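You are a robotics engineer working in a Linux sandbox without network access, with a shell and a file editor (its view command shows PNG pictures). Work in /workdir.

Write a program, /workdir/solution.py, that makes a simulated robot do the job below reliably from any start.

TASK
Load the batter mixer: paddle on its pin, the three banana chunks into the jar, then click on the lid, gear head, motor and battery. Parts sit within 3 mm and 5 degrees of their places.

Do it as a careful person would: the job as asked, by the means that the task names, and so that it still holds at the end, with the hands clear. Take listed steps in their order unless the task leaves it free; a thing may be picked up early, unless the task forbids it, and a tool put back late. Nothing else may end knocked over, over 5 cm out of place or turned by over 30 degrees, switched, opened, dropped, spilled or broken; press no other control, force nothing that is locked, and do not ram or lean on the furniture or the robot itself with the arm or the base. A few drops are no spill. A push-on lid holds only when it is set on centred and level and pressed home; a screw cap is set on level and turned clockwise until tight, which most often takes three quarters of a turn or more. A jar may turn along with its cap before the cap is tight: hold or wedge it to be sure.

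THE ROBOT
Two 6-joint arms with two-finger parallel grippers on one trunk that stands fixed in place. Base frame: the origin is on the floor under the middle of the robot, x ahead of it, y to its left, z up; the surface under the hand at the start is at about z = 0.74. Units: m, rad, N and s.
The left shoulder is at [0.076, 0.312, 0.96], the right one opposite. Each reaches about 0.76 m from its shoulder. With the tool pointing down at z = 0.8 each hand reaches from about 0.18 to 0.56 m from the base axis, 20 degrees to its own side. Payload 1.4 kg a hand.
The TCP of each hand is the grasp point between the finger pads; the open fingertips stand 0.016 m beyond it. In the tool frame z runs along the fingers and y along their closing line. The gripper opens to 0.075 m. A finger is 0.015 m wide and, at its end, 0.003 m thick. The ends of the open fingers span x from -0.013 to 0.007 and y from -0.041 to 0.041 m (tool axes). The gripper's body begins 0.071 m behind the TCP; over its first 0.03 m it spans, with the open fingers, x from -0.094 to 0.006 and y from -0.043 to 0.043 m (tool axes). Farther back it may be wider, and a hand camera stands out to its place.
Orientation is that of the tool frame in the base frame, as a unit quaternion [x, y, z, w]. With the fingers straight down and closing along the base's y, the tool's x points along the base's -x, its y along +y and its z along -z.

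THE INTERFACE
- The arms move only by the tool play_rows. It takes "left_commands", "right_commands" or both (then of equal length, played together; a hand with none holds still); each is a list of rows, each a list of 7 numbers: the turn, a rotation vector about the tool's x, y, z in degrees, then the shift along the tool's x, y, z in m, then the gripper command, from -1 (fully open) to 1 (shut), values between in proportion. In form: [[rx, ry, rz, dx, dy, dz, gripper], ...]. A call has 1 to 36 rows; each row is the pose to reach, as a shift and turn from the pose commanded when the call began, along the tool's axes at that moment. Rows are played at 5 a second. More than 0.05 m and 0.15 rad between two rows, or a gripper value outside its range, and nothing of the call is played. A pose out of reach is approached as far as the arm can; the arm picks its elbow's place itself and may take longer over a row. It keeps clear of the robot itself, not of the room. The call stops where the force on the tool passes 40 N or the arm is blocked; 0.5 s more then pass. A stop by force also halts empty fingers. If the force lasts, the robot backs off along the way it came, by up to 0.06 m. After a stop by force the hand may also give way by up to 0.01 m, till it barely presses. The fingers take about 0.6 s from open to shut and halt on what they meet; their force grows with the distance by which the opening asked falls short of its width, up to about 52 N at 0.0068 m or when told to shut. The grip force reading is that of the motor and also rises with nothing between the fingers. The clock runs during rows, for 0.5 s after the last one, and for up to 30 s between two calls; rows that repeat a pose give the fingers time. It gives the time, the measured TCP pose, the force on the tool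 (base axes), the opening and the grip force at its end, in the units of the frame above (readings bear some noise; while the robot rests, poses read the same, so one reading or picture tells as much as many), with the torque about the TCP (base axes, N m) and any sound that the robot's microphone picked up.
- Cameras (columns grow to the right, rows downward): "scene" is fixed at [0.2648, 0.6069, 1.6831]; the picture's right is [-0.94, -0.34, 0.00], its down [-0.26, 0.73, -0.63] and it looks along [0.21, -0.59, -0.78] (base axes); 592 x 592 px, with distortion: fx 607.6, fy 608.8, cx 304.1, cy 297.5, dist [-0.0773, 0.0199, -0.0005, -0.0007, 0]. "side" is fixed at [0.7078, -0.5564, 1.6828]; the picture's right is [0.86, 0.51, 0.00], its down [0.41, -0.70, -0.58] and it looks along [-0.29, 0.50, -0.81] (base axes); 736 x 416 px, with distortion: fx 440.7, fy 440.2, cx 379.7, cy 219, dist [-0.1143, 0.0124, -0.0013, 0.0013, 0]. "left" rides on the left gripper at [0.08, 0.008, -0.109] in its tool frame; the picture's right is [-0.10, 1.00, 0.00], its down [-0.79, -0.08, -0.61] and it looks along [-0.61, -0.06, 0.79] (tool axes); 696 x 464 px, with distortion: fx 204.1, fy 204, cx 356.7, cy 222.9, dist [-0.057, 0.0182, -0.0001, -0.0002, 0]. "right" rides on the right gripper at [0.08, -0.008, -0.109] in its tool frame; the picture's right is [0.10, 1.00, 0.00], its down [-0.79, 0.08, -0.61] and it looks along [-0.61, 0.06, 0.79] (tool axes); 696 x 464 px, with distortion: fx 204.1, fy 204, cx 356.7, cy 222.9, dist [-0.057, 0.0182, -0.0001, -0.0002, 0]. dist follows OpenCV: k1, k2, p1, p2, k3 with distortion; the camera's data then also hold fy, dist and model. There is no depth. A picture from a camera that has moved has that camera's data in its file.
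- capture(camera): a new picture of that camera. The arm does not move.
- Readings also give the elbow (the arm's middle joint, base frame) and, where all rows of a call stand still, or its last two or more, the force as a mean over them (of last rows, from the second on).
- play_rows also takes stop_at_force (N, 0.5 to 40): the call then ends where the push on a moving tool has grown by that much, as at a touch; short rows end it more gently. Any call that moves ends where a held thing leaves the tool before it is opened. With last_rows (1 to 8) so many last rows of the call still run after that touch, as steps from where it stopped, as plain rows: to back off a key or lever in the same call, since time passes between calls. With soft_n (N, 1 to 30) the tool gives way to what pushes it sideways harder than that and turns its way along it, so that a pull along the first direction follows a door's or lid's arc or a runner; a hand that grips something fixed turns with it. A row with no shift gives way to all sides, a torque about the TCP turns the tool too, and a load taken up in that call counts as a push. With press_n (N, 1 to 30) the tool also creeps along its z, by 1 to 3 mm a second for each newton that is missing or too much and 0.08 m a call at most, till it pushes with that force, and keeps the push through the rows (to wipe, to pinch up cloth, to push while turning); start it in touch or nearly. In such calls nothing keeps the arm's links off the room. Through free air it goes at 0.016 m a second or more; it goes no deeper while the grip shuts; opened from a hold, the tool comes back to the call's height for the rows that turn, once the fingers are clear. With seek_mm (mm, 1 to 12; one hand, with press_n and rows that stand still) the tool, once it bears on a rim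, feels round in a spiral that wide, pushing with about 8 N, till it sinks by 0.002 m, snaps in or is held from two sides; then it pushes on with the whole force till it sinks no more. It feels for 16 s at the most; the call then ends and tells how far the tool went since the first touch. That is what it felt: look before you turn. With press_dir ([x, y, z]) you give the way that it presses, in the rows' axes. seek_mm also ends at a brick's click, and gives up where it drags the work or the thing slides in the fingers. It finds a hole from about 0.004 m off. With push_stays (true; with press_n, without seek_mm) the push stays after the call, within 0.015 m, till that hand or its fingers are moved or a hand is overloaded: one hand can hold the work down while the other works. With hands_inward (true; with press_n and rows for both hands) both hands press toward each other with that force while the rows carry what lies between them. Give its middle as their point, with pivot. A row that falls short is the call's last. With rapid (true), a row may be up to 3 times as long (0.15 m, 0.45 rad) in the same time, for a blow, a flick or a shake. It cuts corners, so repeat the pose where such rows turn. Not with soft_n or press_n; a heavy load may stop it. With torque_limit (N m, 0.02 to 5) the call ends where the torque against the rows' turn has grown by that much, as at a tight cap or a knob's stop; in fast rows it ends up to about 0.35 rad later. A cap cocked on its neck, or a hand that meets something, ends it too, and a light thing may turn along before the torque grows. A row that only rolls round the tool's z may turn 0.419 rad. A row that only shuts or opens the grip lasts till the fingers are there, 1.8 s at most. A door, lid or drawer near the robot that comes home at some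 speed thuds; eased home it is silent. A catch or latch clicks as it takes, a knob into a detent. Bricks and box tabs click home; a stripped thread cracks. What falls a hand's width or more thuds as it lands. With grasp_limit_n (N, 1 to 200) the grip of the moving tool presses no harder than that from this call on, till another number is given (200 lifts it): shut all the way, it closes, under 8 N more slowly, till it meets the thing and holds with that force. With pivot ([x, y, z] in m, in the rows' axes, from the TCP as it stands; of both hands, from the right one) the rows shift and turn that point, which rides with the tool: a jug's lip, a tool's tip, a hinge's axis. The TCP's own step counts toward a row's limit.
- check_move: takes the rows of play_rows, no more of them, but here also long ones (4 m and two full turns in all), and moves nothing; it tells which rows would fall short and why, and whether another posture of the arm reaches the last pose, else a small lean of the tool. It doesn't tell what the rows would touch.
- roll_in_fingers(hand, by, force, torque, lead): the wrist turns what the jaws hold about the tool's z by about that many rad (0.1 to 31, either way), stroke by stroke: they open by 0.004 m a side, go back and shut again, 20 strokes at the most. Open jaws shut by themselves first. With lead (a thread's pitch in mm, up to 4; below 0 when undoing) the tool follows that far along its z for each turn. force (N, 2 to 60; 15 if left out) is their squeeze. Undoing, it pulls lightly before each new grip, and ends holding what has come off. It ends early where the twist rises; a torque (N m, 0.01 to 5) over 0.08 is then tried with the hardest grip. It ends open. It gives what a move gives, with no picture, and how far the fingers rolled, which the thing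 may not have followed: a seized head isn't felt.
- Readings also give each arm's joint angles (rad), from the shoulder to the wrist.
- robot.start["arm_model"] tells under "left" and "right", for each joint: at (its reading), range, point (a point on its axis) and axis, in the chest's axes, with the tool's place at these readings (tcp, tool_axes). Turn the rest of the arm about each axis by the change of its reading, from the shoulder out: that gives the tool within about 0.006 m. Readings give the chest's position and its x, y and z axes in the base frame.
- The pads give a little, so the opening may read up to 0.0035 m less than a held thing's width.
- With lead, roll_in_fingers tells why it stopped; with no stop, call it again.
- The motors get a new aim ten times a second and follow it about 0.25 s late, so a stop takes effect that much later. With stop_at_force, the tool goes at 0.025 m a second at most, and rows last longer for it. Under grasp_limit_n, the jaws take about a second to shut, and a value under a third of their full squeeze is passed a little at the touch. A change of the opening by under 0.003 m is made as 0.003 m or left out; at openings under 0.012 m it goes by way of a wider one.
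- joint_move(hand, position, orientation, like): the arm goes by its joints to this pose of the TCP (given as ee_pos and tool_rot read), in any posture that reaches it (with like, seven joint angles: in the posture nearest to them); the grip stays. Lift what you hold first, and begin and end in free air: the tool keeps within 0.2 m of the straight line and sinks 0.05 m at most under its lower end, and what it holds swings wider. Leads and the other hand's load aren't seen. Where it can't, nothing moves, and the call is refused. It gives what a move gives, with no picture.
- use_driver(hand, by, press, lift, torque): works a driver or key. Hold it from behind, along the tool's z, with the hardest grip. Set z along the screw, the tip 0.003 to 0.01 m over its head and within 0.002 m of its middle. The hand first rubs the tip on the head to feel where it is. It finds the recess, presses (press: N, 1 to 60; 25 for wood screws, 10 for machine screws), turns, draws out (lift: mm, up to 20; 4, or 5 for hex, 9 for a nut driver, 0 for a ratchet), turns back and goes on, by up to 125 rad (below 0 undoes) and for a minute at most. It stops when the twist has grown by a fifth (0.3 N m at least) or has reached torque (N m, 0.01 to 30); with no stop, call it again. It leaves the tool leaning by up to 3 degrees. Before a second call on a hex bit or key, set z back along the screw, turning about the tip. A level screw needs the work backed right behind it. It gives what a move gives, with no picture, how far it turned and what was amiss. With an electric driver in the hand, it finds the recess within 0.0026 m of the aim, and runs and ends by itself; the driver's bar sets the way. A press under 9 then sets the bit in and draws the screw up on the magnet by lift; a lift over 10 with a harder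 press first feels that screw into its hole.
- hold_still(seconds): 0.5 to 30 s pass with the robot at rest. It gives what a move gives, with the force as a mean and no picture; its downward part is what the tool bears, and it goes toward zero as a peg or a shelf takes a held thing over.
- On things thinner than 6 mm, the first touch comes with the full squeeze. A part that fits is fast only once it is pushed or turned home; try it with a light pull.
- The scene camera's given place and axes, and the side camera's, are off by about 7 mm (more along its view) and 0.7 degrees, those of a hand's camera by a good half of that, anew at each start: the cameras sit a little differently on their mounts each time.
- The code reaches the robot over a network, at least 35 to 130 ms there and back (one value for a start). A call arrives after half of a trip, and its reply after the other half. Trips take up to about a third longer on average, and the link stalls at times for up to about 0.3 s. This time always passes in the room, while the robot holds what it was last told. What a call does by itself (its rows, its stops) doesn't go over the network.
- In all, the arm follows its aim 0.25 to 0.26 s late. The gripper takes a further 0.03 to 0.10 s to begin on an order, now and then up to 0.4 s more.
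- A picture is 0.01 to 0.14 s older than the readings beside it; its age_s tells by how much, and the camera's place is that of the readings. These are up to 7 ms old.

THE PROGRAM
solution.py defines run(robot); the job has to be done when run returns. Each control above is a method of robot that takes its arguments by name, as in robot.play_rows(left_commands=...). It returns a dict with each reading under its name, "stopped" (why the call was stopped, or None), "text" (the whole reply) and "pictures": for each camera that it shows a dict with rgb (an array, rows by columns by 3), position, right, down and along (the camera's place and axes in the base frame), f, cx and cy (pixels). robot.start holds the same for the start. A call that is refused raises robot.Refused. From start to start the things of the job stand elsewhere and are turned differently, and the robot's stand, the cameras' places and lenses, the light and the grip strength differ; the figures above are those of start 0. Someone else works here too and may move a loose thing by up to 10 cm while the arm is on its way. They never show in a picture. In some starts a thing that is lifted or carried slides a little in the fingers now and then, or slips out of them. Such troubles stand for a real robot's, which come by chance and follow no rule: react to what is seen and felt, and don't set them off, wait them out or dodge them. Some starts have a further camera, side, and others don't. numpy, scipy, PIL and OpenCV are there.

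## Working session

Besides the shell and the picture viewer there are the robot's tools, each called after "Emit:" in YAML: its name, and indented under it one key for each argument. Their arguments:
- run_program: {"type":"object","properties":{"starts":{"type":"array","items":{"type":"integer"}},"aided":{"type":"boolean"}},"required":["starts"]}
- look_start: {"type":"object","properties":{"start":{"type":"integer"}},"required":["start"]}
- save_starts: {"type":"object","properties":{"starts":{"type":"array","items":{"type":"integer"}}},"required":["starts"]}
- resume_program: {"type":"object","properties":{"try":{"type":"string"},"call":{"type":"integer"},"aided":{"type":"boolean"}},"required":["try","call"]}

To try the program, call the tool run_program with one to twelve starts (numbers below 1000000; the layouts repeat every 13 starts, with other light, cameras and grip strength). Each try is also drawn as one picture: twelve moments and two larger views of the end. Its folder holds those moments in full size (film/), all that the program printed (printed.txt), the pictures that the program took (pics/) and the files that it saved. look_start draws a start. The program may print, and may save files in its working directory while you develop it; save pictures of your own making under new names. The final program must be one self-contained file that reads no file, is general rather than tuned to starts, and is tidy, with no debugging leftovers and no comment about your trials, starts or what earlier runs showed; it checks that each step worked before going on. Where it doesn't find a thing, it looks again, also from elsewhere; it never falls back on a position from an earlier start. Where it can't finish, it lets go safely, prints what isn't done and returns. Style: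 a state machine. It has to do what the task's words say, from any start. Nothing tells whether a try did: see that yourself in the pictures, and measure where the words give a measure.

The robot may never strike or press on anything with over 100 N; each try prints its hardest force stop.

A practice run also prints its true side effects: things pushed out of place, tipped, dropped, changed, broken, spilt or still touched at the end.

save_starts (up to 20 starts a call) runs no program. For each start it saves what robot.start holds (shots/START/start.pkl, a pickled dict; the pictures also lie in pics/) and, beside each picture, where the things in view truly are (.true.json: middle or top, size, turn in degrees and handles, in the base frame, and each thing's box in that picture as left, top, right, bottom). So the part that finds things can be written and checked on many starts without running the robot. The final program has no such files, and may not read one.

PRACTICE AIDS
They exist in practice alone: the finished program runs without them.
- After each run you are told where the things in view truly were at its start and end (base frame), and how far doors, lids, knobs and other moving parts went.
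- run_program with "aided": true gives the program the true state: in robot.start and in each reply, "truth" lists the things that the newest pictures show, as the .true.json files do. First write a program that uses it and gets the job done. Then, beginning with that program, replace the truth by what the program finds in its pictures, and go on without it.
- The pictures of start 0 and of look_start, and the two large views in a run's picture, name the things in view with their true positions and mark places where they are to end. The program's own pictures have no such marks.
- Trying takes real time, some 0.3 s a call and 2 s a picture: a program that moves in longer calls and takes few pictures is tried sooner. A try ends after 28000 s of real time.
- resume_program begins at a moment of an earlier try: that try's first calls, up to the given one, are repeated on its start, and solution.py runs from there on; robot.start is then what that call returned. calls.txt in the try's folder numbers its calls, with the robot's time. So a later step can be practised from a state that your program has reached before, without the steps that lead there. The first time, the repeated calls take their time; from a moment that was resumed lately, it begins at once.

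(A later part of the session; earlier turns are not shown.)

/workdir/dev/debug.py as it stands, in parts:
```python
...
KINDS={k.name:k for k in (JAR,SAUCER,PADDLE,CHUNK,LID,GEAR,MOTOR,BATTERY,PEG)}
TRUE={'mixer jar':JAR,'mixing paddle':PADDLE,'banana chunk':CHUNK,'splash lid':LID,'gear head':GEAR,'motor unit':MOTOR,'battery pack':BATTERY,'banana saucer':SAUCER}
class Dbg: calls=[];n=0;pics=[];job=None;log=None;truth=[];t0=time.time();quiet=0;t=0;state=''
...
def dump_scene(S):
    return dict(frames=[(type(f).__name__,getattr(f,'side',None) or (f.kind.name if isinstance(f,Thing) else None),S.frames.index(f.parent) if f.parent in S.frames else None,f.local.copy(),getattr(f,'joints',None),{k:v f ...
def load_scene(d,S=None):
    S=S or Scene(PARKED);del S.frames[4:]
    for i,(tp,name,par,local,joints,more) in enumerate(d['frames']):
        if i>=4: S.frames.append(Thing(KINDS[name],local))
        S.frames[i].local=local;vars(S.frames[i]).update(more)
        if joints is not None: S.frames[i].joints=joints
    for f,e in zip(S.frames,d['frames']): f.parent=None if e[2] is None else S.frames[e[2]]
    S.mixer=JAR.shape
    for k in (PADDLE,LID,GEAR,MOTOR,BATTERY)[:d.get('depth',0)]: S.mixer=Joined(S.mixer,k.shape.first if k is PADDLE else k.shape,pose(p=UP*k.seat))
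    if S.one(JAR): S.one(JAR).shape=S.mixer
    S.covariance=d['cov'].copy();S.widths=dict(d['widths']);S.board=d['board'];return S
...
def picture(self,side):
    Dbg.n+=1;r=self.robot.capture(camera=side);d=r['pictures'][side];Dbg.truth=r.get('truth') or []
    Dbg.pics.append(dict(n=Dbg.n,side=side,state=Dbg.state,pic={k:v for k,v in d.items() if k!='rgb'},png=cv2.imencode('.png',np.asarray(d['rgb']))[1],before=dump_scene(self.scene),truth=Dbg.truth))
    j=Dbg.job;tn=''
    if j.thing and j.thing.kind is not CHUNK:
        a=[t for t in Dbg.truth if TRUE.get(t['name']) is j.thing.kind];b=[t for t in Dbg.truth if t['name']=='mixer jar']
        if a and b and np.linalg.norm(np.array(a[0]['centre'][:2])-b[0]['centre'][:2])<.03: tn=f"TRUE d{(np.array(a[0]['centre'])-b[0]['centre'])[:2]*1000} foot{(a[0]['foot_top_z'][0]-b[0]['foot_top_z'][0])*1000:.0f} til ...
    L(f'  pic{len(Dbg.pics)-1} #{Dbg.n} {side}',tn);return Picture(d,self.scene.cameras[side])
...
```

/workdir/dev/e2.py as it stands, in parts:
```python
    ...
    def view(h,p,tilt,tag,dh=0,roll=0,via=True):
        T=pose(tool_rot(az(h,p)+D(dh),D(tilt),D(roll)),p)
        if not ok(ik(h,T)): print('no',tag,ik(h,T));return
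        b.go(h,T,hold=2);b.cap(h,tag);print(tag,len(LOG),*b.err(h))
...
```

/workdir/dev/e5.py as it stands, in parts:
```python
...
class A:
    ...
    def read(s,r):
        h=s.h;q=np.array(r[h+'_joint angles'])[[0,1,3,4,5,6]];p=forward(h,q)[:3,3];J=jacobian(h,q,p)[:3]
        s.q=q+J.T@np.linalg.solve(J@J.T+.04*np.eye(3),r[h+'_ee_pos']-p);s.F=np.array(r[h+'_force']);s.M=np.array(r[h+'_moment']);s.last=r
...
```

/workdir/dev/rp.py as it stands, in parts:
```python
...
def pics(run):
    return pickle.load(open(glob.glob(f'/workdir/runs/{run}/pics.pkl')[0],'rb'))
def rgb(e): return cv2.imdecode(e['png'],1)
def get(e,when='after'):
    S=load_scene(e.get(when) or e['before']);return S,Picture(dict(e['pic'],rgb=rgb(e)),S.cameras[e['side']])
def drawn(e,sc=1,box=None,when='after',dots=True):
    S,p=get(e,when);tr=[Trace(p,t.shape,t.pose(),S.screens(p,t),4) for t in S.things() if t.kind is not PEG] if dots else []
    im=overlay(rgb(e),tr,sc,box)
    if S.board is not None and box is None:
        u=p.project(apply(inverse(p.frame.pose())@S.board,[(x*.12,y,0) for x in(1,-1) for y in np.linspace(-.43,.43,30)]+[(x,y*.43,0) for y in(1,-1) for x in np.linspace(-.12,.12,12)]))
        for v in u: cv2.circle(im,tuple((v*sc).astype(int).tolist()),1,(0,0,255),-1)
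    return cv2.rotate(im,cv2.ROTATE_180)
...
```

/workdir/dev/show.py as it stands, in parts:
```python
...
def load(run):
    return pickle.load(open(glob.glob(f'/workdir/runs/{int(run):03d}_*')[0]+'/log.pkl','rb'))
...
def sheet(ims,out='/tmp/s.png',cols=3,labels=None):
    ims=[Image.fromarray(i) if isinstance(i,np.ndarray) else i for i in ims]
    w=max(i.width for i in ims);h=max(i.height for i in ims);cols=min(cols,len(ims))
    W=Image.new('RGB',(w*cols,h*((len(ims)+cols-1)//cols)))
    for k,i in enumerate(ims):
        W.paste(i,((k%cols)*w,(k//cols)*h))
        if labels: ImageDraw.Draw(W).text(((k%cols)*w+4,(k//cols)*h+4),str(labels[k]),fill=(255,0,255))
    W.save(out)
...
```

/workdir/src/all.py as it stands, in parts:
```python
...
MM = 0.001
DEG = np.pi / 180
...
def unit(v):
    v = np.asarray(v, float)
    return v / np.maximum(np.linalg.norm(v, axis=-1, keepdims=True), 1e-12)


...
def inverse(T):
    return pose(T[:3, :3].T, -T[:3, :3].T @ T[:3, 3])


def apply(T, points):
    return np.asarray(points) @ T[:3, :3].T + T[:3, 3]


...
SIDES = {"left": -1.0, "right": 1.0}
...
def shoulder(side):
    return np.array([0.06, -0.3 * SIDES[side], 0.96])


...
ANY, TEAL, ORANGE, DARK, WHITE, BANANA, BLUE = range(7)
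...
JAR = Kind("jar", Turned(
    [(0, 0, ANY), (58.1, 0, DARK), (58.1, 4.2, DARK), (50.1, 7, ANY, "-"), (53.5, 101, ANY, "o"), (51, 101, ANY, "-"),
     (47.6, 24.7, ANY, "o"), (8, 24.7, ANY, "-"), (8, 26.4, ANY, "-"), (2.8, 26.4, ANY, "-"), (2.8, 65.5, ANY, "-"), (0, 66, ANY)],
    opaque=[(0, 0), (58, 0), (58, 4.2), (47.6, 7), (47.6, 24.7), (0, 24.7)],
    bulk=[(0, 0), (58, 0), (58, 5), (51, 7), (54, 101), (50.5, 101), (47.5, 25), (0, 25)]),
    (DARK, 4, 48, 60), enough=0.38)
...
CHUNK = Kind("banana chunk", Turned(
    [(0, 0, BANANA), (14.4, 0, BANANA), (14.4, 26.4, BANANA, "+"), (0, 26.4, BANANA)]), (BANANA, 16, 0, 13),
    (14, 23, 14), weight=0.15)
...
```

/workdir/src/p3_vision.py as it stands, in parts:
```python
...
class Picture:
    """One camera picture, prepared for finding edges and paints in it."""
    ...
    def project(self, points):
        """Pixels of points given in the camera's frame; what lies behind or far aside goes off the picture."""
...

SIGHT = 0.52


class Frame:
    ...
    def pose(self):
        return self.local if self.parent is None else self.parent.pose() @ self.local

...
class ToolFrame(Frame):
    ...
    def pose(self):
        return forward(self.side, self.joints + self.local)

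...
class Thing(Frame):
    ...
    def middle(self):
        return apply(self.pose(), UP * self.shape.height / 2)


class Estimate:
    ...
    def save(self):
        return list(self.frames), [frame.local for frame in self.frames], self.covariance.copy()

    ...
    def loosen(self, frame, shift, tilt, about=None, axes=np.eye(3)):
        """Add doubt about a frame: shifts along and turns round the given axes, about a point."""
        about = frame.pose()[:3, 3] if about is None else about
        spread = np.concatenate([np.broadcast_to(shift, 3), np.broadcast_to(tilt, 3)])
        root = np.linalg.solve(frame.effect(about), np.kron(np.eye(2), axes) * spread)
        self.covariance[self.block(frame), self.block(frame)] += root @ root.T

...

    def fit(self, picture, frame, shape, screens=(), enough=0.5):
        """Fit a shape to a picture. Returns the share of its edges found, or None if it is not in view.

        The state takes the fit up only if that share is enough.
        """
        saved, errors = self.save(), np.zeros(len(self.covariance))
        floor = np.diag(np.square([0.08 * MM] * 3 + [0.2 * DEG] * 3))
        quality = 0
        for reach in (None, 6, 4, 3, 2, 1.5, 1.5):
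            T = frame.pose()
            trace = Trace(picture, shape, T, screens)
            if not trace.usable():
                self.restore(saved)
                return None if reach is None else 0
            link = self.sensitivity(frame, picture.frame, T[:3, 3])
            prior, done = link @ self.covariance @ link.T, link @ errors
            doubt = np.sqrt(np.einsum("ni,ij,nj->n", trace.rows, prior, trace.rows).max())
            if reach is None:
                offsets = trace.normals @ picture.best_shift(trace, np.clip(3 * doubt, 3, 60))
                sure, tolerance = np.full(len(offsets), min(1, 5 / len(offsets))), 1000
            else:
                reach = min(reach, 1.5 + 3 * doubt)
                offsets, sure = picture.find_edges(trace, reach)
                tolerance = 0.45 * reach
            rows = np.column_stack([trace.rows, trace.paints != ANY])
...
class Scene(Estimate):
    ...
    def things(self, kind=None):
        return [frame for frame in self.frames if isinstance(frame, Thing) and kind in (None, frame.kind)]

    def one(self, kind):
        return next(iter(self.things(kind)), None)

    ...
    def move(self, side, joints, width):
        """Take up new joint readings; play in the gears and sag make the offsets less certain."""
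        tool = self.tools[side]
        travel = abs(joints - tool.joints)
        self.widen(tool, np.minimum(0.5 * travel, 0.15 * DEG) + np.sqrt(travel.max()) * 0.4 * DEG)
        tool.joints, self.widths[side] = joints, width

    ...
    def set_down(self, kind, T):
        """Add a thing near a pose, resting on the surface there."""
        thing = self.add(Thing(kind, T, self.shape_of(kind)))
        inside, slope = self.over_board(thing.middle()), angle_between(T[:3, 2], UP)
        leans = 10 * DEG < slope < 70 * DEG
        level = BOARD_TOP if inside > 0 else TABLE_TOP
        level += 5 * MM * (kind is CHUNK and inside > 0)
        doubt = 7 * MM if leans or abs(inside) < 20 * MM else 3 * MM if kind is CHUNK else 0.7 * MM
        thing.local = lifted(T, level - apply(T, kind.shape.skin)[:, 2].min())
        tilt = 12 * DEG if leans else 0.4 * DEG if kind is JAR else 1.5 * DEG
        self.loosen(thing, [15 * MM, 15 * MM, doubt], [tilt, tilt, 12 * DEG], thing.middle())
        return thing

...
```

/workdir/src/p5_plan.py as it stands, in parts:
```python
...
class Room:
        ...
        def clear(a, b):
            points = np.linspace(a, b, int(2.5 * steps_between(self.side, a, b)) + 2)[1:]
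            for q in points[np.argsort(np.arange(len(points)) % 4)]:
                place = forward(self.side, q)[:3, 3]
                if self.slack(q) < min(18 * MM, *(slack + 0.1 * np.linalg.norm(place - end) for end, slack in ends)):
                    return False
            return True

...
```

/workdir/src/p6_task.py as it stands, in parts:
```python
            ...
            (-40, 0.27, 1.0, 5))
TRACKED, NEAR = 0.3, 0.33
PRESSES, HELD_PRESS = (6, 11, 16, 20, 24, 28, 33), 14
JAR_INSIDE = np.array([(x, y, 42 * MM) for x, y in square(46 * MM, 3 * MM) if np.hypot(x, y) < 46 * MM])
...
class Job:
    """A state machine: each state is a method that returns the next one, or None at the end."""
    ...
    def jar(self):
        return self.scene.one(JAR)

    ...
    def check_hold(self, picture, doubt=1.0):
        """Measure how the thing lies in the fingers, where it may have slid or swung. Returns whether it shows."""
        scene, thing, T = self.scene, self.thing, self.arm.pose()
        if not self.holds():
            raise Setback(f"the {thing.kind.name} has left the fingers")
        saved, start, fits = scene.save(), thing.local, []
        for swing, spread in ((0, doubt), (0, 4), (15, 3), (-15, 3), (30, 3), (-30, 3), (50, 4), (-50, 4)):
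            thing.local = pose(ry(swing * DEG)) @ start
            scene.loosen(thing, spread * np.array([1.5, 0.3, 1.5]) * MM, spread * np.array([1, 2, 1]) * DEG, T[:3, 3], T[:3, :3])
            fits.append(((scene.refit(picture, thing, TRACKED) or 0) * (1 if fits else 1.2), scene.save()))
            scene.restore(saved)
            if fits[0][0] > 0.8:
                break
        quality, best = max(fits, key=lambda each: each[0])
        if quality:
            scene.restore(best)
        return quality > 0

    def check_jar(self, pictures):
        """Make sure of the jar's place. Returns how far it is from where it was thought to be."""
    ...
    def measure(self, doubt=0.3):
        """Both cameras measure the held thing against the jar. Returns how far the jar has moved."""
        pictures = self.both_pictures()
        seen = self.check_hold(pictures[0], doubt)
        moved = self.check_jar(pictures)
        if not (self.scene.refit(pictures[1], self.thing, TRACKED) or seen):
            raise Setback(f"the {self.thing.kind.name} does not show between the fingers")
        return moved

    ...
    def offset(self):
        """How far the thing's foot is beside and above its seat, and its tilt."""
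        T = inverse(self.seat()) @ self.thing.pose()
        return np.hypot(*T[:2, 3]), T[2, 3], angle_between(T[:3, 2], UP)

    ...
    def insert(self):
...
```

```bash
cd /workdir; head -120 runs/029_start4/log.txt | cut -c1-150
```

```text
== survey paddle #0 t=0 real=0
  pic0 #5 left 
  pic1 #6 right 
     find jar 0.74 e[ 1.8 -1.8  0.5] tl0/0
     jar ok 0.70 e[-0.6  1.3  0.5] tl0/0 
     jar ok 0.74 e[-0.7  1.3  0.5] tl0/0 
     find saucer 0.65 e[-2.1  3.2 -0.2] tl1/0
     board [0.52, 0.003] 0.1 [([0.518, 0.002, 0.762], -90.0)]
     find lid 0.80 e[-0.2  2.   0.2] tl1/0
     find motor 0.69 e[-1.5  2.  -0.2] tl90/90
     find battery 0.85 e[ 0.2  3.9 -0.1] tl1/0
     find gear head 0.85 e[ 2.6  2.5 -0.4] tl1/0
     find paddle 0.81 e[-0.5  4.  -0.3] tl0/0
     find banana chunk 0.79 e[-0.4  3.9 -1.1] tl1/0
     find banana chunk 0.70 e[-1.   4.  -0.8] tl0/0
     find banana chunk 0.69 e[ 0.1  3.3 -1.3] tl0/0
== choose paddle #6 t=7 real=16
== approach paddle #6 t=7 real=16
     pick left c0.0 th45 sk0 h60 staged=False q[ 12.   24.3 127.  -16.4  88.2  -2.4]
  pic2 #9 left 
     jar ok 0.64 e[-0.1  2.9  0.4] tl0/0 
     find paddle 0.78 e[-3.2  5.3  0.2] tl1/0
     pick left c0.0 th45 sk0 h60 staged=False q[ 11.6  23.8 126.5 -14.   87.5  -2.6]
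== grasp paddle #9 t=17 real=28
     settle 1 calls [ 0.2 -1.  -1.1] lag [ 0.1 -0.  -0.  -1.1 -0.7  0. ]
  pic3 #12 left 
     paddle ok 0.66 e[-2.   5.1  0.1] tl2/0 
     settle 0 calls [ 0.7 -0.5 -0.2] lag [ 0.4  1.2 -1.4  1.3  0.7  0.1]
  pic4 #14 left 
     paddle ok 0.68 e[-2.2  5.5  0.1] tl2/0 
  pic5 #17 left 
     hold q0.74 slid 0.4mm 0.8deg w15.0 
== carry paddle #17 t=27 real=45
== align paddle #18 t=33 real=56
  pic6 #19 left TRUE d[ 2. -3.] foot113 tilt2 jar[0.566, -0.007, 0.804]
  pic7 #20 right TRUE d[ 2. -3.] foot113 tilt2 jar[0.566, -0.007, 0.804]
     hold q0.56 slid 0.7mm 0.9deg w15.0 off [-0.77 -1.05 90.56] tilt 0.6
     jar ok 0.59 e[0.2 3.5 0.5] tl0/0 
     jar ok 0.71 e[0.6 3.8 0.5] tl0/0 
     settle 1 calls [ 0.4 -0.1 -0.7] lag [ 0.1 -0.   0.6 -1.   0.8  0.7]
     settle 0 calls [-0.1 -0.7 -1.3] lag [-0.1  1.2  0.6 -1.  -0.7  0.3]
  pic8 #25 left TRUE d[ 1. -3.] foot72 tilt5 jar[0.566, -0.007, 0.804]
  pic9 #26 right TRUE d[ 1. -3.] foot72 tilt5 jar[0.566, -0.007, 0.804]
     hold q0.54 slid 0.5mm 0.2deg w15.0 off [ 1.2  -0.14 48.22] tilt 2.8
     jar ok 0.58 e[0.8 4.2 0.5] tl0/0 
     jar ok 0.64 e[0.7 4.2 0.5] tl0/0 
     paddle FAIL 0.11  off [-0.06 -1.83 48.76] tilt 2.8
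     settle 12 calls [-0.4  0.7 -0.9] lag [-0.  -0.1 -0.2  0.9 -0.2  0.1]
  pic10 #40 left TRUE d[ 2. -2.] foot67 tilt5 jar[0.566, -0.007, 0.804]
  pic11 #41 right TRUE d[ 2. -2.] foot67 tilt5 jar[0.566, -0.007, 0.804]
     hold q0.62 slid 0.0mm 0.8deg w15.0 off [ 0.49 -0.65 44.84] tilt 2.3
     jar ok 0.58 e[0.2 4.3 0.5] tl0/0 
     jar ok 0.66 e[0.5 4.4 0.5] tl0/0 
     paddle FAIL 0.14  off [ 0.95  0.22 43.85] tilt 2.2
== insert paddle #41 t=55 real=101
   #42 l n2 F[ 0.5 -0.6  2. ] w15.0 g59.7 off [ 1.2  0.7 43.3] tilt 2.2 
   #43 l n2 F[-2.1  2.4  1.7] w15.0 g59.7 off [ 1.1   0.76 42.81] tilt 2.1 
   #44 l n2 F[-5.   3.2  1.2] w15.0 g60.0 off [ 0.49  1.63 38.92] tilt 1.7 
   #45 l n2 F[-4.3  1.3  2. ] w15.0 g59.6 off [ 0.39  1.36 38.93] tilt 1.7 
   #46 l n2 F[-4.9  2.4  3. ] w15.0 g60.3 off [ 0.7   1.7  38.73] tilt 1.7 
   #47 l n2 F[-5.7  4.3  1.7] w15.0 g59.9 off [ 0.88  1.95 38.65] tilt 1.7 
   #48 l n17 F[-12.3   8.3  12.2] w15.0 g59.8 off [ 4.41 -1.13 36.39] tilt 2.3 
   #49 l n2 F[-9.6  4.9 11.2] w15.0 g60.1 off [ 4.52 -0.74 36.21] tilt 2.3 
  pic12 #50 left TRUE d[ 5. -3.] foot63 tilt5 jar[0.566, -0.007, 0.804]
  pic13 #51 right TRUE d[ 5. -3.] foot63 tilt5 jar[0.566, -0.007, 0.804]
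     hold q0.65 slid 0.0mm 0.1deg w15.0 off [ 4.47 -0.81 36.22] tilt 2.3
     jar ok 0.58 e[1.6 4.5 0.5] tl0/0 
     jar ok 0.65 e[1.3 4.1 0.5] tl0/0 
     paddle FAIL 0.12  off [ 3.86 -1.81 39.68] tilt 2.6
  !!  the paddle did not go in
== recover paddle #51 t=67 real=135
  pic14 #55 left 
  pic15 #56 right 
     jar ok 0.71 e[0.6 4.7 0.5] tl0/0 
     jar ok 0.75 e[0.7 4.7 0.5] tl0/0 
  pic16 #57 left 
     hold q0.66 slid 0.3mm 5.2deg w15.0 
== carry paddle #57 t=78 real=161
== align paddle #58 t=85 real=170
  pic17 #59 left TRUE d[3. 2.] foot112 tilt3 jar[0.566, -0.007, 0.804]
  pic18 #60 right TRUE d[3. 2.] foot112 tilt3 jar[0.566, -0.007, 0.804]
     hold q0.52 slid 1.0mm 0.4deg w15.0 off [-1.15 -0.28 89.44] tilt 0.7
     jar ok 0.61 e[0.1 4.4 0.4] tl0/0 
     jar ok 0.72 e[0.2 4.7 0.4] tl0/0 
     settle 2 calls [ 0.3 -0.6  1.3] lag [ 0.1  0.  -1.2  0.9  0.8  0. ]
     settle 2 calls [-0.2  0.4  1.3] lag [ 0.1 -0.  -0.9  0.8  0.6  0.7]
  pic19 #69 left TRUE d[ 1. -3.] foot70 tilt1 jar[0.566, -0.007, 0.804]
  pic20 #70 right TRUE d[ 1. -3.] foot70 tilt1 jar[0.566, -0.007, 0.804]
     hold q0.49 slid 0.1mm 0.1deg w15.0 off [ 1.52 -1.09 45.63] tilt 1.9
     jar ok 0.58 e[0.  5.  0.4] tl0/0 
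     jar ok 0.64 e[-0.2  5.   0.4] tl0/0 
     paddle FAIL 0.29  off [ 1.13 -2.   44.7 ] tilt 1.8
     settle 3 calls [-0.  -0.1 -1. ] lag [ 0.   0.  -1.5  1.1 -0.5  0. ]
  pic21 #75 left TRUE d[ 0. -1.] foot70 tilt1 jar[0.566, -0.007, 0.804]
  pic22 #76 right TRUE d[ 0. -1.] foot70 tilt1 jar[0.566, -0.007, 0.804]
     hold q0.48 slid 0.1mm 0.0deg w15.0 off [ 0.82 -0.39 45.02] tilt 1.6
     jar ok 0.57 e[-0.1  5.1  0.4] tl0/0 
     jar ok 0.66 e[-0.2  5.2  0.4] tl0/0 
     paddle ok 0.31  off [ 1.36 -1.31 44.65] tilt 2.5
     settle 12 calls [ 0.3 -0.1 -0.2] lag [ 0.1  0.  -0.2 -1.5  0.5  0.5]
  pic23 #89 left TRUE d[ 0. -1.] foot70 tilt1 jar[0.566, -0.007, 0.804]
  pic24 #90 right TRUE d[ 0. -1.] foot70 tilt1 jar[0.566, -0.007, 0.804]
     hold q0.51 slid 0.4mm 0.3deg w15.0 off [ 0.42 -0.4  44.41] tilt 1.9
     jar ok 0.63 e[-0.1  5.4  0.4] tl0/0 
     jar ok 0.67 e[-0.2  5.2  0.4] tl0/0 
     paddle ok 0.30  off [ 0.74 -1.04 44.52] tilt 2.3
== insert paddle #90 t=115 real=235
   #91 l n2 F[-2.8  2.4  1.2] w15.0 g60.5 off [ 0.37 -1.07 43.88] tilt 2.2 
   #92 l n2 F[-3.   1.3  1.9] w15.0 g59.9 off [-0.18 -0.85 40.44] tilt 1.9 
   #93 l n2 F[-7.3  4.   1.4] w15.0 g59.8 off [-0.85 -0.68 38.68] tilt 1.7 
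   #94 l n2 F[-4.4  3.4  1.1] w15.0 g59.7 off [-0.69 -0.81 38.72] tilt 1.7 
   #95 l n2 F[-3.5  2.5  1.7] w15.0 g59.9 off [-0.54 -0.85 38.73] tilt 1.8 
   #96 l n2 F[-2.4  2.1  2.5] w15.0 g59.9 off [ 0.12 -1.86 37.24] tilt 1.9 
   #97 l n16 F[-7.7  5.5  4. ] w15.0 g59.8 off [ 0.33 -1.51  9.15] tilt 0.6 
   #98 l n2 F[-7.5  3.9  3.8] w15.0 g59.9 off [ 0.83 -0.65  9.06] tilt 0.5 
  pic25 #99 left TRUE d[ 1. -1.] foot35 tilt3 jar[0.566, -0.007, 0.804]
  pic26 #100 right TRUE d[ 2. -1.] foot35 tilt3 jar[0.566, -0.007, 0.804]
     hold q0.51 slid 0.2mm 0.4deg w15.0 off [ 0.46 -0.38  9.25] tilt 0.3
     jar ok 0.66 e[0.1 5.  0.4] tl0/0 
     jar ok 0.63 e[0.  4.9 0.4] tl0/0 
```

```bash
cd /workdir/dev && SC=2 BOX="(200,0,510,260)" COLS=2 OMP_NUM_THREADS=1 python3 rp.py 029_start4:10,11 && cp /tmp/s.png /tmp/s1.png && SC=0.9 COLS=2 OMP_NUM_THREADS=1 python3 rp.py 029_start4:10,11
```

```text
(no output)
```

View /tmp/s1.png

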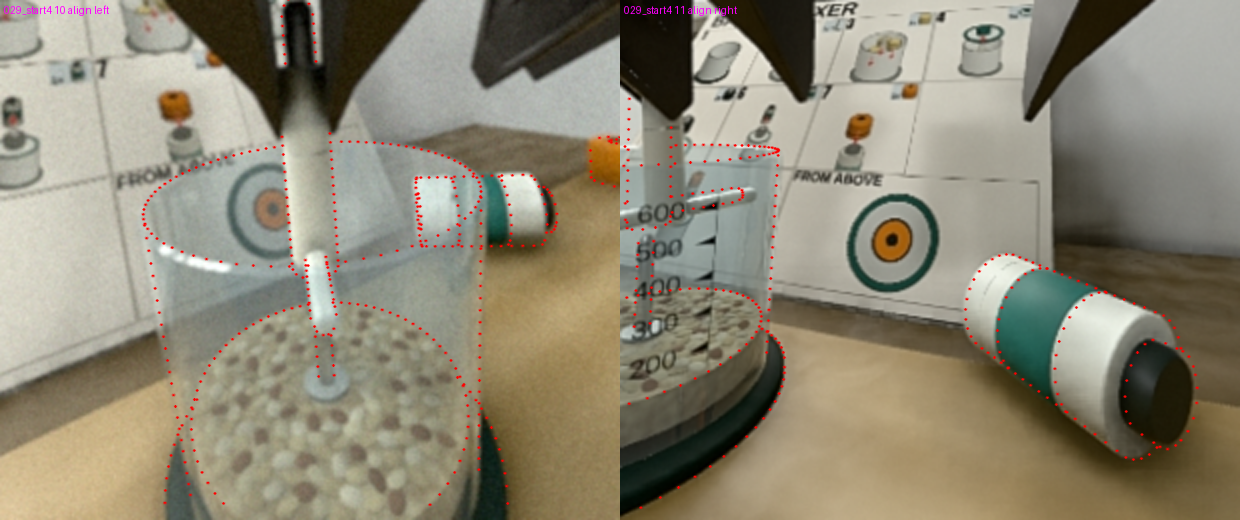

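View /tmp/s.png

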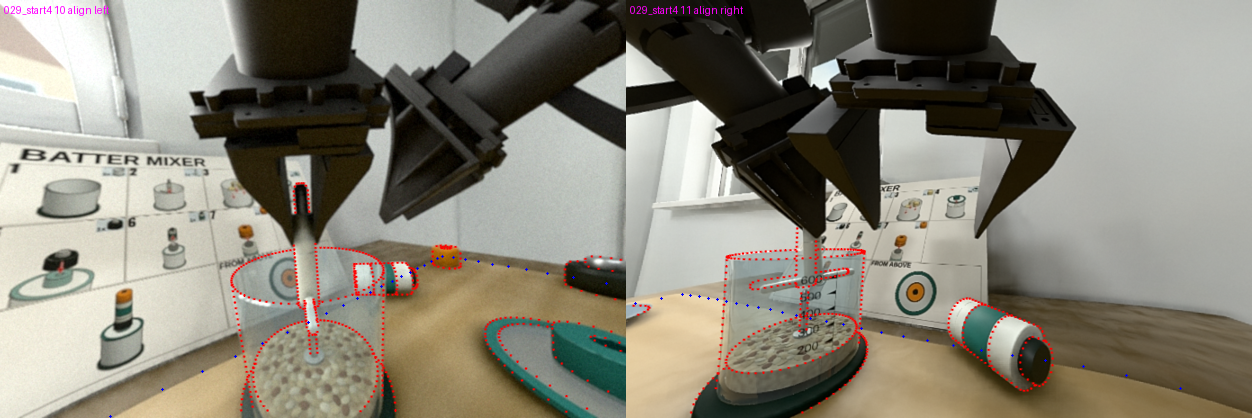

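```bash
cd /workdir/dev && cat > /tmp/v.py <<'E'
import sys;sys.path.insert(0,'/workdir/dev')
from rp import *
def crop(e,kind,half=70,sc=3,dots=True,when='after'):
    S,p=get(e,when);t=S.one(kind);u=p.project(apply(inverse(p.frame.pose()),t.middle()))
    return drawn(e,sc,(u[0]-half,u[1]-half,u[0]+half,u[1]+half),when,dots)
if __name__=='__main__':
    kind=eval(sys.argv[1]);ims=[];lab=[];half=int(os.environ.get('HALF',70));sc=float(os.environ.get('SC',2.2))
    for spec in sys.argv[2:]:
        run,idx=spec.split(':');P=pics(run)
        for i in eval('['+idx+']'):
            for d in eval(os.environ.get('DOTS','(0,1)')): ims.append(crop(P[i],kind,half,sc,d,os.environ.get('WHEN','after')));lab.append(f'{run} {i}')
    sheet(ims,cols=int(os.environ.get('COLS',4)),labels=lab)
E
cp /tmp/v.py cr.py; grep -n "pic.* right TRUE" ../runs/029_start2/log.txt | head -5; OMP_NUM_THREADS=1 python3 cr.py PADDLE 029_start4:7,11,22 029_start2:7,9,11
```

```text
33:  pic5 #19 right TRUE d[3. 3.] foot117 tilt3 jar[0.567, -0.097, 0.804]
40:  pic7 #27 right TRUE d[6. 1.] foot72 tilt4 jar[0.567, -0.097, 0.804]
47:  pic9 #30 right TRUE d[4. 1.] foot69 tilt4 jar[0.567, -0.097, 0.804]
54:  pic11 #41 right TRUE d[3. 4.] foot70 tilt4 jar[0.567, -0.097, 0.804]
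61:  pic13 #46 right TRUE d[3. 3.] foot69 tilt4 jar[0.567, -0.097, 0.804]
```

View /tmp/s.png

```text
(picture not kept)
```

```bash
cd /workdir && sed -n 18,200p runs/029_start2/log.txt | grep -v "jar ok\|settle" | cut -c1-130 | head -75
```

```text
     find banana chunk 0.75 e[1.8 2.8 0. ] tl0/0
== choose paddle #6 t=7 real=16
== approach paddle #6 t=7 real=16
     pick right c0.0 th45 sk-0 h60 staged=False q[46.3 63.5 54.6 16.9 87.9  2. ]
  pic2 #9 right 
     find paddle 0.65 e[-0.5 -1.2 -0. ] tl2/0
     pick right c0.0 th45 sk0 h60 staged=False q[46.9 63.9 53.  19.6 89.7 -0.3]
== grasp paddle #9 t=19 real=29
  pic3 #14 right 
     paddle ok 0.67 e[-0.6 -1.5 -0. ] tl2/0 
  pic4 #17 right 
     hold q0.61 slid 1.2mm 1.3deg w15.0 
== carry paddle #17 t=30 real=44
== align paddle #18 t=36 real=56
  pic5 #19 right TRUE d[3. 3.] foot117 tilt3 jar[0.567, -0.097, 0.804]
  pic6 #20 left TRUE d[3. 3.] foot117 tilt3 jar[0.567, -0.097, 0.804]
     hold q0.48 slid 2.8mm 1.5deg w15.0 off [-1.27 -0.77 86.6 ] tilt 1.3
  pic7 #27 right TRUE d[6. 1.] foot72 tilt4 jar[0.567, -0.097, 0.804]
  pic8 #28 left TRUE d[6. 1.] foot72 tilt4 jar[0.567, -0.097, 0.804]
     hold q0.46 slid 0.1mm 0.5deg w15.0 off [ 1.77  1.12 47.43] tilt 2.1
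     paddle FAIL 0.16  off [ 2.74 -0.48 46.73] tilt 2.1
  pic9 #30 right TRUE d[4. 1.] foot69 tilt4 jar[0.567, -0.097, 0.804]
  pic10 #31 left TRUE d[4. 1.] foot69 tilt4 jar[0.567, -0.097, 0.804]
     hold q0.44 slid 0.1mm 0.2deg w15.0 off [ 1.18  0.64 44.  ] tilt 2.1
     paddle FAIL 0.14  off [ 1.41 -1.13 43.41] tilt 1.9
  pic11 #41 right TRUE d[3. 4.] foot70 tilt4 jar[0.567, -0.097, 0.804]
  pic12 #42 left TRUE d[3. 4.] foot70 tilt4 jar[0.567, -0.097, 0.804]
     hold q0.41 slid 0.2mm 0.8deg w15.0 off [ 1.75  0.89 43.88] tilt 2.8
     paddle FAIL 0.11  off [ 1.49  2.36 44.21] tilt 2.8
  pic13 #46 right TRUE d[3. 3.] foot69 tilt4 jar[0.567, -0.097, 0.804]
  pic14 #47 left TRUE d[3. 3.] foot69 tilt4 jar[0.567, -0.097, 0.804]
     hold q0.45 slid 0.5mm 0.4deg w15.0 off [ 1.66  1.52 43.74] tilt 2.9
     paddle FAIL 0.16  off [ 1.68  1.96 43.89] tilt 3.0
  pic15 #51 right TRUE d[2. 1.] foot69 tilt3 jar[0.567, -0.097, 0.804]
  pic16 #52 left TRUE d[2. 1.] foot69 tilt3 jar[0.567, -0.097, 0.804]
     hold q0.46 slid 0.5mm 0.3deg w15.0 off [ 1.15  0.68 43.75] tilt 2.4
     paddle FAIL 0.18  off [ 1.15  0.39 43.83] tilt 2.4
== insert paddle #52 t=68 real=127
   #53 r n2 F[-0.5 -1.4  2.6] w15.0 g50.9 off [ 0.82  0.44 42.83] tilt 2.3 
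   #54 r n2 F[-3.2 -2.5  1.9] w15.0 g51.0 off [-0.21  0.62 39.16] tilt 1.9 
   #55 r n2 F[-4.7 -1.9  2.6] w15.0 g51.0 off [-0.1   0.63 39.11] tilt 1.9 
   #56 r n2 F[-5.3 -1.8  2.4] w15.0 g51.3 off [-0.13  0.71 39.03] tilt 1.9 
   #57 r n2 F[-3.3 -1.6  4.4] w15.0 g51.3 off [ 0.41  0.71 38.95] tilt 2.0 
   #58 r n2 F[-5.2 -2.1  3.3] w15.0 g51.0 off [ 0.4   0.46 38.9 ] tilt 2.0 
   #59 r n17 F[-4.2 -1.2  1.7] w15.0 g51.0 off [7.09 2.55 4.13] tilt 1.6 
   #60 r n2 F[-2.5 -1.3  0.7] w15.0 g51.2 off [6.71 2.91 3.92] tilt 1.5 
  pic17 #61 right TRUE d[9. 4.] foot30 tilt2 jar[0.567, -0.097, 0.804]
  pic18 #62 left TRUE d[9. 4.] foot30 tilt2 jar[0.567, -0.097, 0.804]
     hold q0.52 slid 0.3mm 0.3deg w15.0 off [6.66 2.81 3.98] tilt 1.2
     paddle FAIL 0.17  off [7.17 2.8  4.58] tilt 1.3
  !!  the paddle did not go in
== recover paddle #62 t=80 real=164
  pic19 #66 right 
  pic20 #67 left 
  pic21 #68 right 
     hold q0.73 slid 1.9mm 1.8deg w15.0 
== carry paddle #68 t=93 real=191
== align paddle #69 t=98 real=200
  pic22 #70 right TRUE d[ 0. -5.] foot111 tilt2 jar[0.567, -0.097, 0.804]
  pic23 #71 left TRUE d[ 0. -5.] foot111 tilt2 jar[0.567, -0.097, 0.804]
     hold q0.47 slid 3.2mm 1.5deg w15.0 off [-2.85 -2.76 87.24] tilt 1.2
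  pic24 #81 right TRUE d[4. 2.] foot73 tilt4 jar[0.567, -0.097, 0.804]
  pic25 #82 left TRUE d[4. 2.] foot73 tilt4 jar[0.567, -0.097, 0.804]
     hold q0.44 slid 0.1mm 0.4deg w15.0 off [ 2.1   1.08 48.05] tilt 3.2
     paddle FAIL 0.19  off [ 2.54  0.94 47.48] tilt 3.2
  pic26 #85 right TRUE d[2. 2.] foot70 tilt4 jar[0.567, -0.097, 0.804]
  pic27 #86 left TRUE d[2. 2.] foot70 tilt4 jar[0.567, -0.097, 0.804]
     hold q0.44 slid 0.1mm 0.2deg w15.0 off [ 0.67  0.8  44.66] tilt 3.1
     paddle FAIL 0.20  off [ 0.6   0.9  44.84] tilt 3.1
== insert paddle #86 t=114 real=236
   #87 r n2 F[-1.  -1.1  1.4] w15.0 g51.3 off [ 0.5   0.83 44.12] tilt 3.1 
   #88 r n2 F[-4.4 -1.5  1.6] w15.0 g51.1 off [-0.56  0.35 39.15] tilt 2.5 
   #89 r n2 F[-3.8 -1.4  1.6] w15.0 g50.9 off [-0.36  0.12 39.16] tilt 2.5 
   #90 r n2 F[-3.5 -1.8  2.2] w15.0 g51.4 off [-0.3  -0.07 39.08] tilt 2.5 
   #91 r n2 F[-3.7 -2.4  2.4] w15.0 g50.6 off [-0.2  -0.1  38.93] tilt 2.5 
```

```bash
cd /workdir && grep -v "jar ok\|settle" runs/029_start3/log.txt | sed -n 14,100p | cut -c1-130 | grep -v "#[0-9]* [lr] n" | head -60; python3 - <<'E'
import pickle
P=pickle.load(open('/workdir/runs/029_start4/pics.pkl','rb'))
print([t for t in P[10]['truth'] if 'paddle' in t['name']])
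E
```

```text
     find banana chunk 0.80 e[ 6.8  5.2 -1. ] tl1/0
== choose paddle #6 t=7 real=17
== approach paddle #6 t=7 real=17
     pick left c0.0 th40 sk0 h60 staged=False q[ -1.   24.4 121.8  -4.5  86.9  -4.5]
  pic2 #10 left 
     find paddle 0.71 e[-0.9  5.1  0.7] tl3/0
     pick left c0.0 th40 sk0 h60 staged=False q[ -0.9  24.2 121.1  -2.1  87.7  -4. ]
== grasp paddle #10 t=19 real=30
  pic3 #16 left 
     paddle ok 0.69 e[-1.3  5.7  0.8] tl3/0 
  pic4 #19 left 
     hold q0.63 slid 0.9mm 2.9deg w14.8 
== carry paddle #19 t=30 real=48
== align paddle #20 t=35 real=58
  pic5 #21 left TRUE d[ 0. -8.] foot120 tilt1 jar[0.505, 0.12, 0.804]
  pic6 #22 right TRUE d[ 0. -8.] foot120 tilt1 jar[0.505, 0.12, 0.804]
     hold q0.41 slid 1.9mm 0.6deg w14.6 off [ 3.35 -4.44 95.11] tilt 1.4
  pic7 #27 left TRUE d[-3. -4.] foot70 tilt3 jar[0.505, 0.12, 0.804]
  pic8 #28 right TRUE d[-3. -4.] foot70 tilt3 jar[0.505, 0.12, 0.804]
     hold q0.46 slid 15.6mm 57.3deg w14.6 
     paddle FAIL 0.15  
  !!  the left arm cannot reach along its way
== recover paddle #28 t=45 real=80
  pic9 #32 left 
  pic10 #33 right 
  pic11 #34 left 
     hold q0.56 slid 17.2mm 47.1deg w14.6 
== carry paddle #34 t=55 real=103
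== align paddle #35 t=60 real=110
  pic12 #36 left TRUE d[-4.  3.] foot117 tilt11 jar[0.505, 0.12, 0.804]
  pic13 #37 right TRUE d[-4.  3.] foot117 tilt11 jar[0.505, 0.12, 0.804]
     hold q0.34 slid 8.9mm 58.8deg w14.6 
== carry paddle #37 t=60 real=113
== stage paddle #37 t=60 real=114
  pic14 #39 left 
     hold q0.47 slid 12.5mm 48.0deg w14.6 
  !!  the left arm cannot reach along its way
== recover paddle #39 t=69 real=131
  pic15 #43 left 
  pic16 #44 right 
  pic17 #45 left 
     hold q0.73 slid 9.8mm 20.2deg w14.6 
== carry paddle #45 t=80 real=155
== align paddle #46 t=85 real=163
  pic18 #47 left TRUE d[-1. -1.] foot110 tilt3 jar[0.505, 0.12, 0.804]
  pic19 #48 right TRUE d[-1. -1.] foot110 tilt3 jar[0.505, 0.12, 0.804]
     hold q0.39 slid 1.5mm 0.2deg w14.6 off [-4.17 -1.37 88.63] tilt 0.3
  pic20 #55 left TRUE d[ 2. -3.] foot73 tilt2 jar[0.505, 0.12, 0.804]
  pic21 #56 right TRUE d[ 2. -3.] foot73 tilt2 jar[0.505, 0.12, 0.804]
     hold q0.40 slid 0.2mm 0.1deg w14.6 off [ 2.36 -1.19 47.85] tilt 3.7
     paddle ok 0.35  off [ 2.66 -2.46 48.1 ] tilt 4.0
  pic22 #58 left TRUE d[ 1. -3.] foot70 tilt1 jar[0.505, 0.12, 0.804]
  pic23 #59 right TRUE d[ 1. -2.] foot70 tilt1 jar[0.505, 0.12, 0.804]
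     hold q0.52 slid 18.4mm 49.3deg w14.6 
     paddle FAIL 0.08  
  !!  the left arm cannot reach along its way
== recover paddle #59 t=98 real=193
  pic24 #63 left 
  pic25 #64 right 
  pic26 #65 left 
[{'name': 'mixing paddle', 'centre': [0.568, -0.009, 0.87], 'size': [0.08, 0.016, 0.092], 'yaw': -28.0, 'tilt': 5, 'foot_top_z': [0.821, 0.919]}]
```

```bash
cd /workdir/dev && HALF=85 SC=2.4 COLS=3 DOTS="(1,)" OMP_NUM_THREADS=1 python3 cr.py PADDLE 029_start3:3,4,7 029_start4:3,5 029_start2:3
```

```text
(no output)
```

View /tmp/s.png

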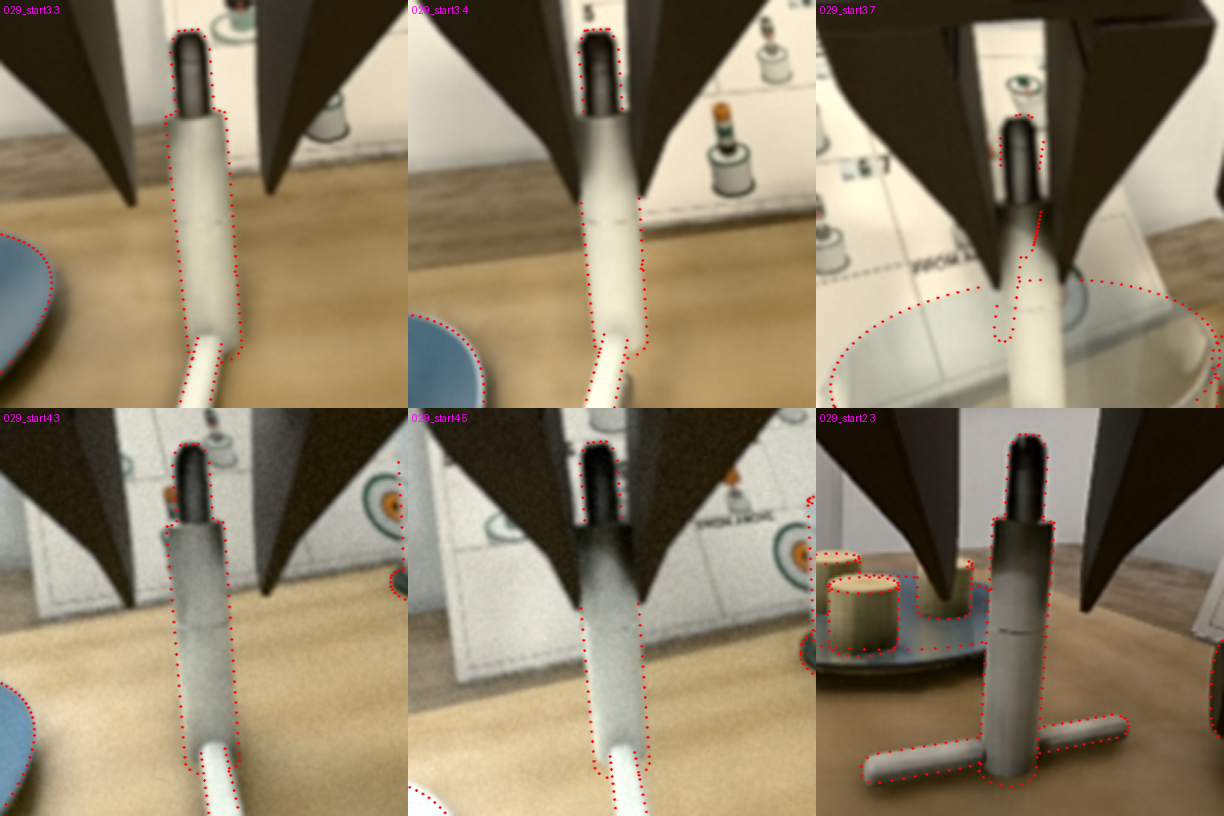

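```bash
cd /workdir && python3 - <<'E'
def sub(f,a,b,n=1):
    s=open(f).read();assert a in s,(f,a);open(f,'w').write(s.replace(a,b) if n==0 else s.replace(a,b,n))
f='src/p3_vision.py'
sub(f,'''    def fit(self, picture, frame, shape, screens=(), enough=0.5):
        """Fit a shape to a picture. Returns the share of its edges found, or None if it is not in view.

        The state takes the fit up only if that share is enough.
        """''','''    def fit(self, picture, frame, shape, screens=(), enough=0.5):
        """Fit a shape to a picture. Returns the share of its edges found, or None if it is not in view.

        The state takes the fit up only if that share is enough. Where a thing is only being followed,
        its white faces may show against white.
        """''')
sub(f,'''                return None if reach is None else 0
''','''                return None if reach is None else 0
            if enough <= TRACKED:
                trace.paints[trace.paints == WHITE] = ANY
''')
sub(f,"SIGHT = 0.52\n","SIGHT, TRACKED = 0.52, 0.3\n")
sub(f,"tilt = 12 * DEG if leans else 0.4 * DEG if kind is JAR else 1.5 * DEG","tilt = 12 * DEG if leans else 0.5 * DEG if slope < 10 * DEG and kind is not CHUNK else 1.5 * DEG")
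f='src/p6_task.py'
sub(f,"TRACKED, NEAR = 0.3, 0.33\n","NEAR = 0.33\n")
sub(f,"* (1 if fits else 1.2), scene.save()))","* (0.55 if swing else 0.85 if fits else 1), scene.save()))")
sub(f,"if fits[0][0] > 0.8:","if max(fits)[0] > (0.5 if len(fits) > 1 else 0.7):".replace("max(fits)[0]","max(quality for quality, _ in fits)"))
sub(f,'''        moved = self.check_jar(pictures)
        if not (self.scene.refit''','''        moved, T = self.check_jar(pictures), self.arm.pose()
        self.scene.loosen(self.thing, [1.2 * MM, 0, 1.2 * MM], [0, 1.5 * DEG, 0], T[:3, 3], T[:3, :3])
        if not (self.scene.refit''')
E
cat > dev/replay.py <<'E'
from rp import *
class FakeArm:
    def __init__(s,S,side): s.S,s.side,s.tool=S,side,S.tools[side]
    def pose(s): return s.tool.pose()
    def grips(s): return True
    width=property(lambda s:s.S.widths[s.side])
def job_for(S,side):
    j=Job.__new__(Job);j.scene=S;j.arms={s:FakeArm(S,s) for s in SIDES};j.arm=j.arms[side];j.thing=[t for t in S.things() if t.parent is S.tools[side]][0];return j
def truth_off(e,kind):
    a=[t for t in e['truth'] if TRUE.get(t['name']) is kind];b=[t for t in e['truth'] if t['name']=='mixer jar']
    return (np.array(a[0]['centre'])-b[0]['centre']+[0,0,.0505])*1000,a[0]['tilt']
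def episodes(run):
    P=pics(run);out=[];i=0
    while i<len(P):
        if P[i]['state']=='align' and P[i-1]['state']!='align':
            k=i
            while k<len(P) and P[k]['state'] in('align','insert'): k+=1
            out.append((i,k));i=k
        else: i+=1
    return P,out
def replay(run,P,i,k,show=True):
    S=load_scene(P[i]['before']);j=job_for(S,P[i]['side']);res=[];qs=[]
    fit=S.fit
    def spy(p,f,*a,**kw):
        r=fit(p,f,*a,**kw)
        if f is j.thing: qs.append(round(r or 0,2))
        return r
    S.fit=spy
    for n in range(i,k-1,2):
        ref=load_scene(P[n]['before'])
        for s in SIDES:
            a=S.tools[s].joints
            for f in (.5,.8,1): S.move(s,a+(ref.tools[s].joints-a)*f,ref.widths[s])
        ps=[Picture(dict(e['pic'],rgb=rgb(e)),S.cameras[e['side']]) for e in P[n:n+2]];j.both_pictures=lambda:ps;qs.clear()
        try:
            if n==i: j.check_hold(ps[0]);j.check_jar(ps)
            else: j.measure()
        except Setback as x: print(x)
        d,tl=truth_off(P[n],j.thing.kind);m=(j.thing.middle()-j.jar.pose()[:3,3])*1000;h=unit((j.jar.middle()-shoulder(j.arm.side))*[1,1,0]);e=m-d
        res.append((e@h,np.cross(h,e)[2],e[2],j.offset()[2]/DEG,tl))
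        if show: print(run,n,j.thing.kind.name,'err rad %.1f side %.1f z %.1f tilt %.1f/%d'%res[-1],qs)
        P[n+1]['after']=P[n]['after']=dump_scene(S)
    return res
if __name__=='__main__':
    for run in sys.argv[1:]:
        P,eps=episodes(run)
        for i,k in eps[:int(os.environ.get('N',9))]: replay(run,P,i,k);print()
E
cd dev; sed -i 's/(PADDLE,LID,GEAR,MOTOR,BATTERY)\[:d/(PADDLE,LID,GEAR,MOTOR,BATTERY)[:d/' debug.py; N=2 OMP_NUM_THREADS=1 python3 replay.py 029_start2 029_start3 029_start4
```

```text
029_start2 5 paddle err rad -2.7 side -0.3 z -0.6 tilt 1.3/3 [np.float64(0.66), np.float64(0.66)]
029_start2 7 paddle err rad 0.0 side -0.0 z -3.4 tilt 4.2/4 [np.float64(0.73), np.float64(0.55)]
029_start2 9 paddle err rad 0.5 side -0.7 z -3.1 tilt 3.3/4 [np.float64(0.72), np.float64(0.59)]
029_start2 11 paddle err rad 0.7 side -0.8 z -3.2 tilt 4.2/4 [np.float64(0.74), np.float64(0.58)]
029_start2 13 paddle err rad 0.4 side -0.5 z -2.8 tilt 3.2/4 [np.float64(0.73), np.float64(0.58)]
029_start2 15 paddle err rad 1.0 side -0.4 z -2.6 tilt 2.8/3 [np.float64(0.73), np.float64(0.56)]
029_start2 17 paddle err rad 0.5 side -0.4 z -2.7 tilt 2.4/2 [np.float64(0.59), np.float64(0.61), np.float64(0.6)]

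029_start2 22 paddle err rad -1.6 side -0.0 z -0.4 tilt 0.2/2 [np.float64(0.7)]
029_start2 24 paddle err rad 0.8 side -0.6 z -3.0 tilt 3.4/4 [np.float64(0.75), np.float64(0.62)]
029_start2 26 paddle err rad 0.4 side -0.7 z -3.7 tilt 3.9/4 [np.float64(0.71), np.float64(0.53)]
029_start2 28 paddle err rad 0.4 side 0.5 z -2.9 tilt 3.7/3 [np.float64(0.57), np.float64(0.58), np.float64(0.58)]

029_start3 5 paddle err rad -0.0 side 0.4 z -0.1 tilt 1.7/1 [np.float64(0.7)]
029_start3 7 paddle err rad -0.0 side 0.5 z -3.2 tilt 2.1/3 [np.float64(0.77), np.float64(0.68)]

029_start3 12 paddle err rad 3.8 side -1.2 z -12.1 tilt 0.8/11 [np.float64(0.52), np.float64(0.54)]

029_start4 6 paddle err rad -4.4 side 0.6 z -1.1 tilt 2.3/2 [np.float64(0.82)]
029_start4 8 paddle err rad 0.3 side 0.4 z -3.6 tilt 4.9/5 [np.float64(0.83), np.float64(0.74)]
029_start4 10 paddle err rad 0.3 side 1.0 z -3.7 tilt 4.9/5 [np.float64(0.77), np.float64(0.76)]
029_start4 12 paddle err rad 0.4 side 0.2 z -3.8 tilt 5.3/5 [np.float64(0.73), np.float64(0.75)]

029_start4 17 paddle err rad -4.2 side 0.6 z -0.4 tilt 1.7/3 [np.float64(0.81)]
029_start4 19 paddle err rad -0.4 side 0.8 z -4.2 tilt 0.4/1 [np.float64(0.79), np.float64(0.72)]
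029_start4 21 paddle err rad 0.5 side 0.5 z -4.2 tilt 1.0/1 [np.float64(0.7), np.float64(0.8), np.float64(0.79)]
029_start4 23 paddle err rad -0.4 side 0.7 z -4.5 tilt 1.3/1 [np.float64(0.72), np.float64(0.75)]
029_start4 25 paddle err rad 0.5 side 0.6 z -4.7 tilt 3.2/3 [np.float64(0.64), np.float64(0.76), np.float64(0.75)]
```

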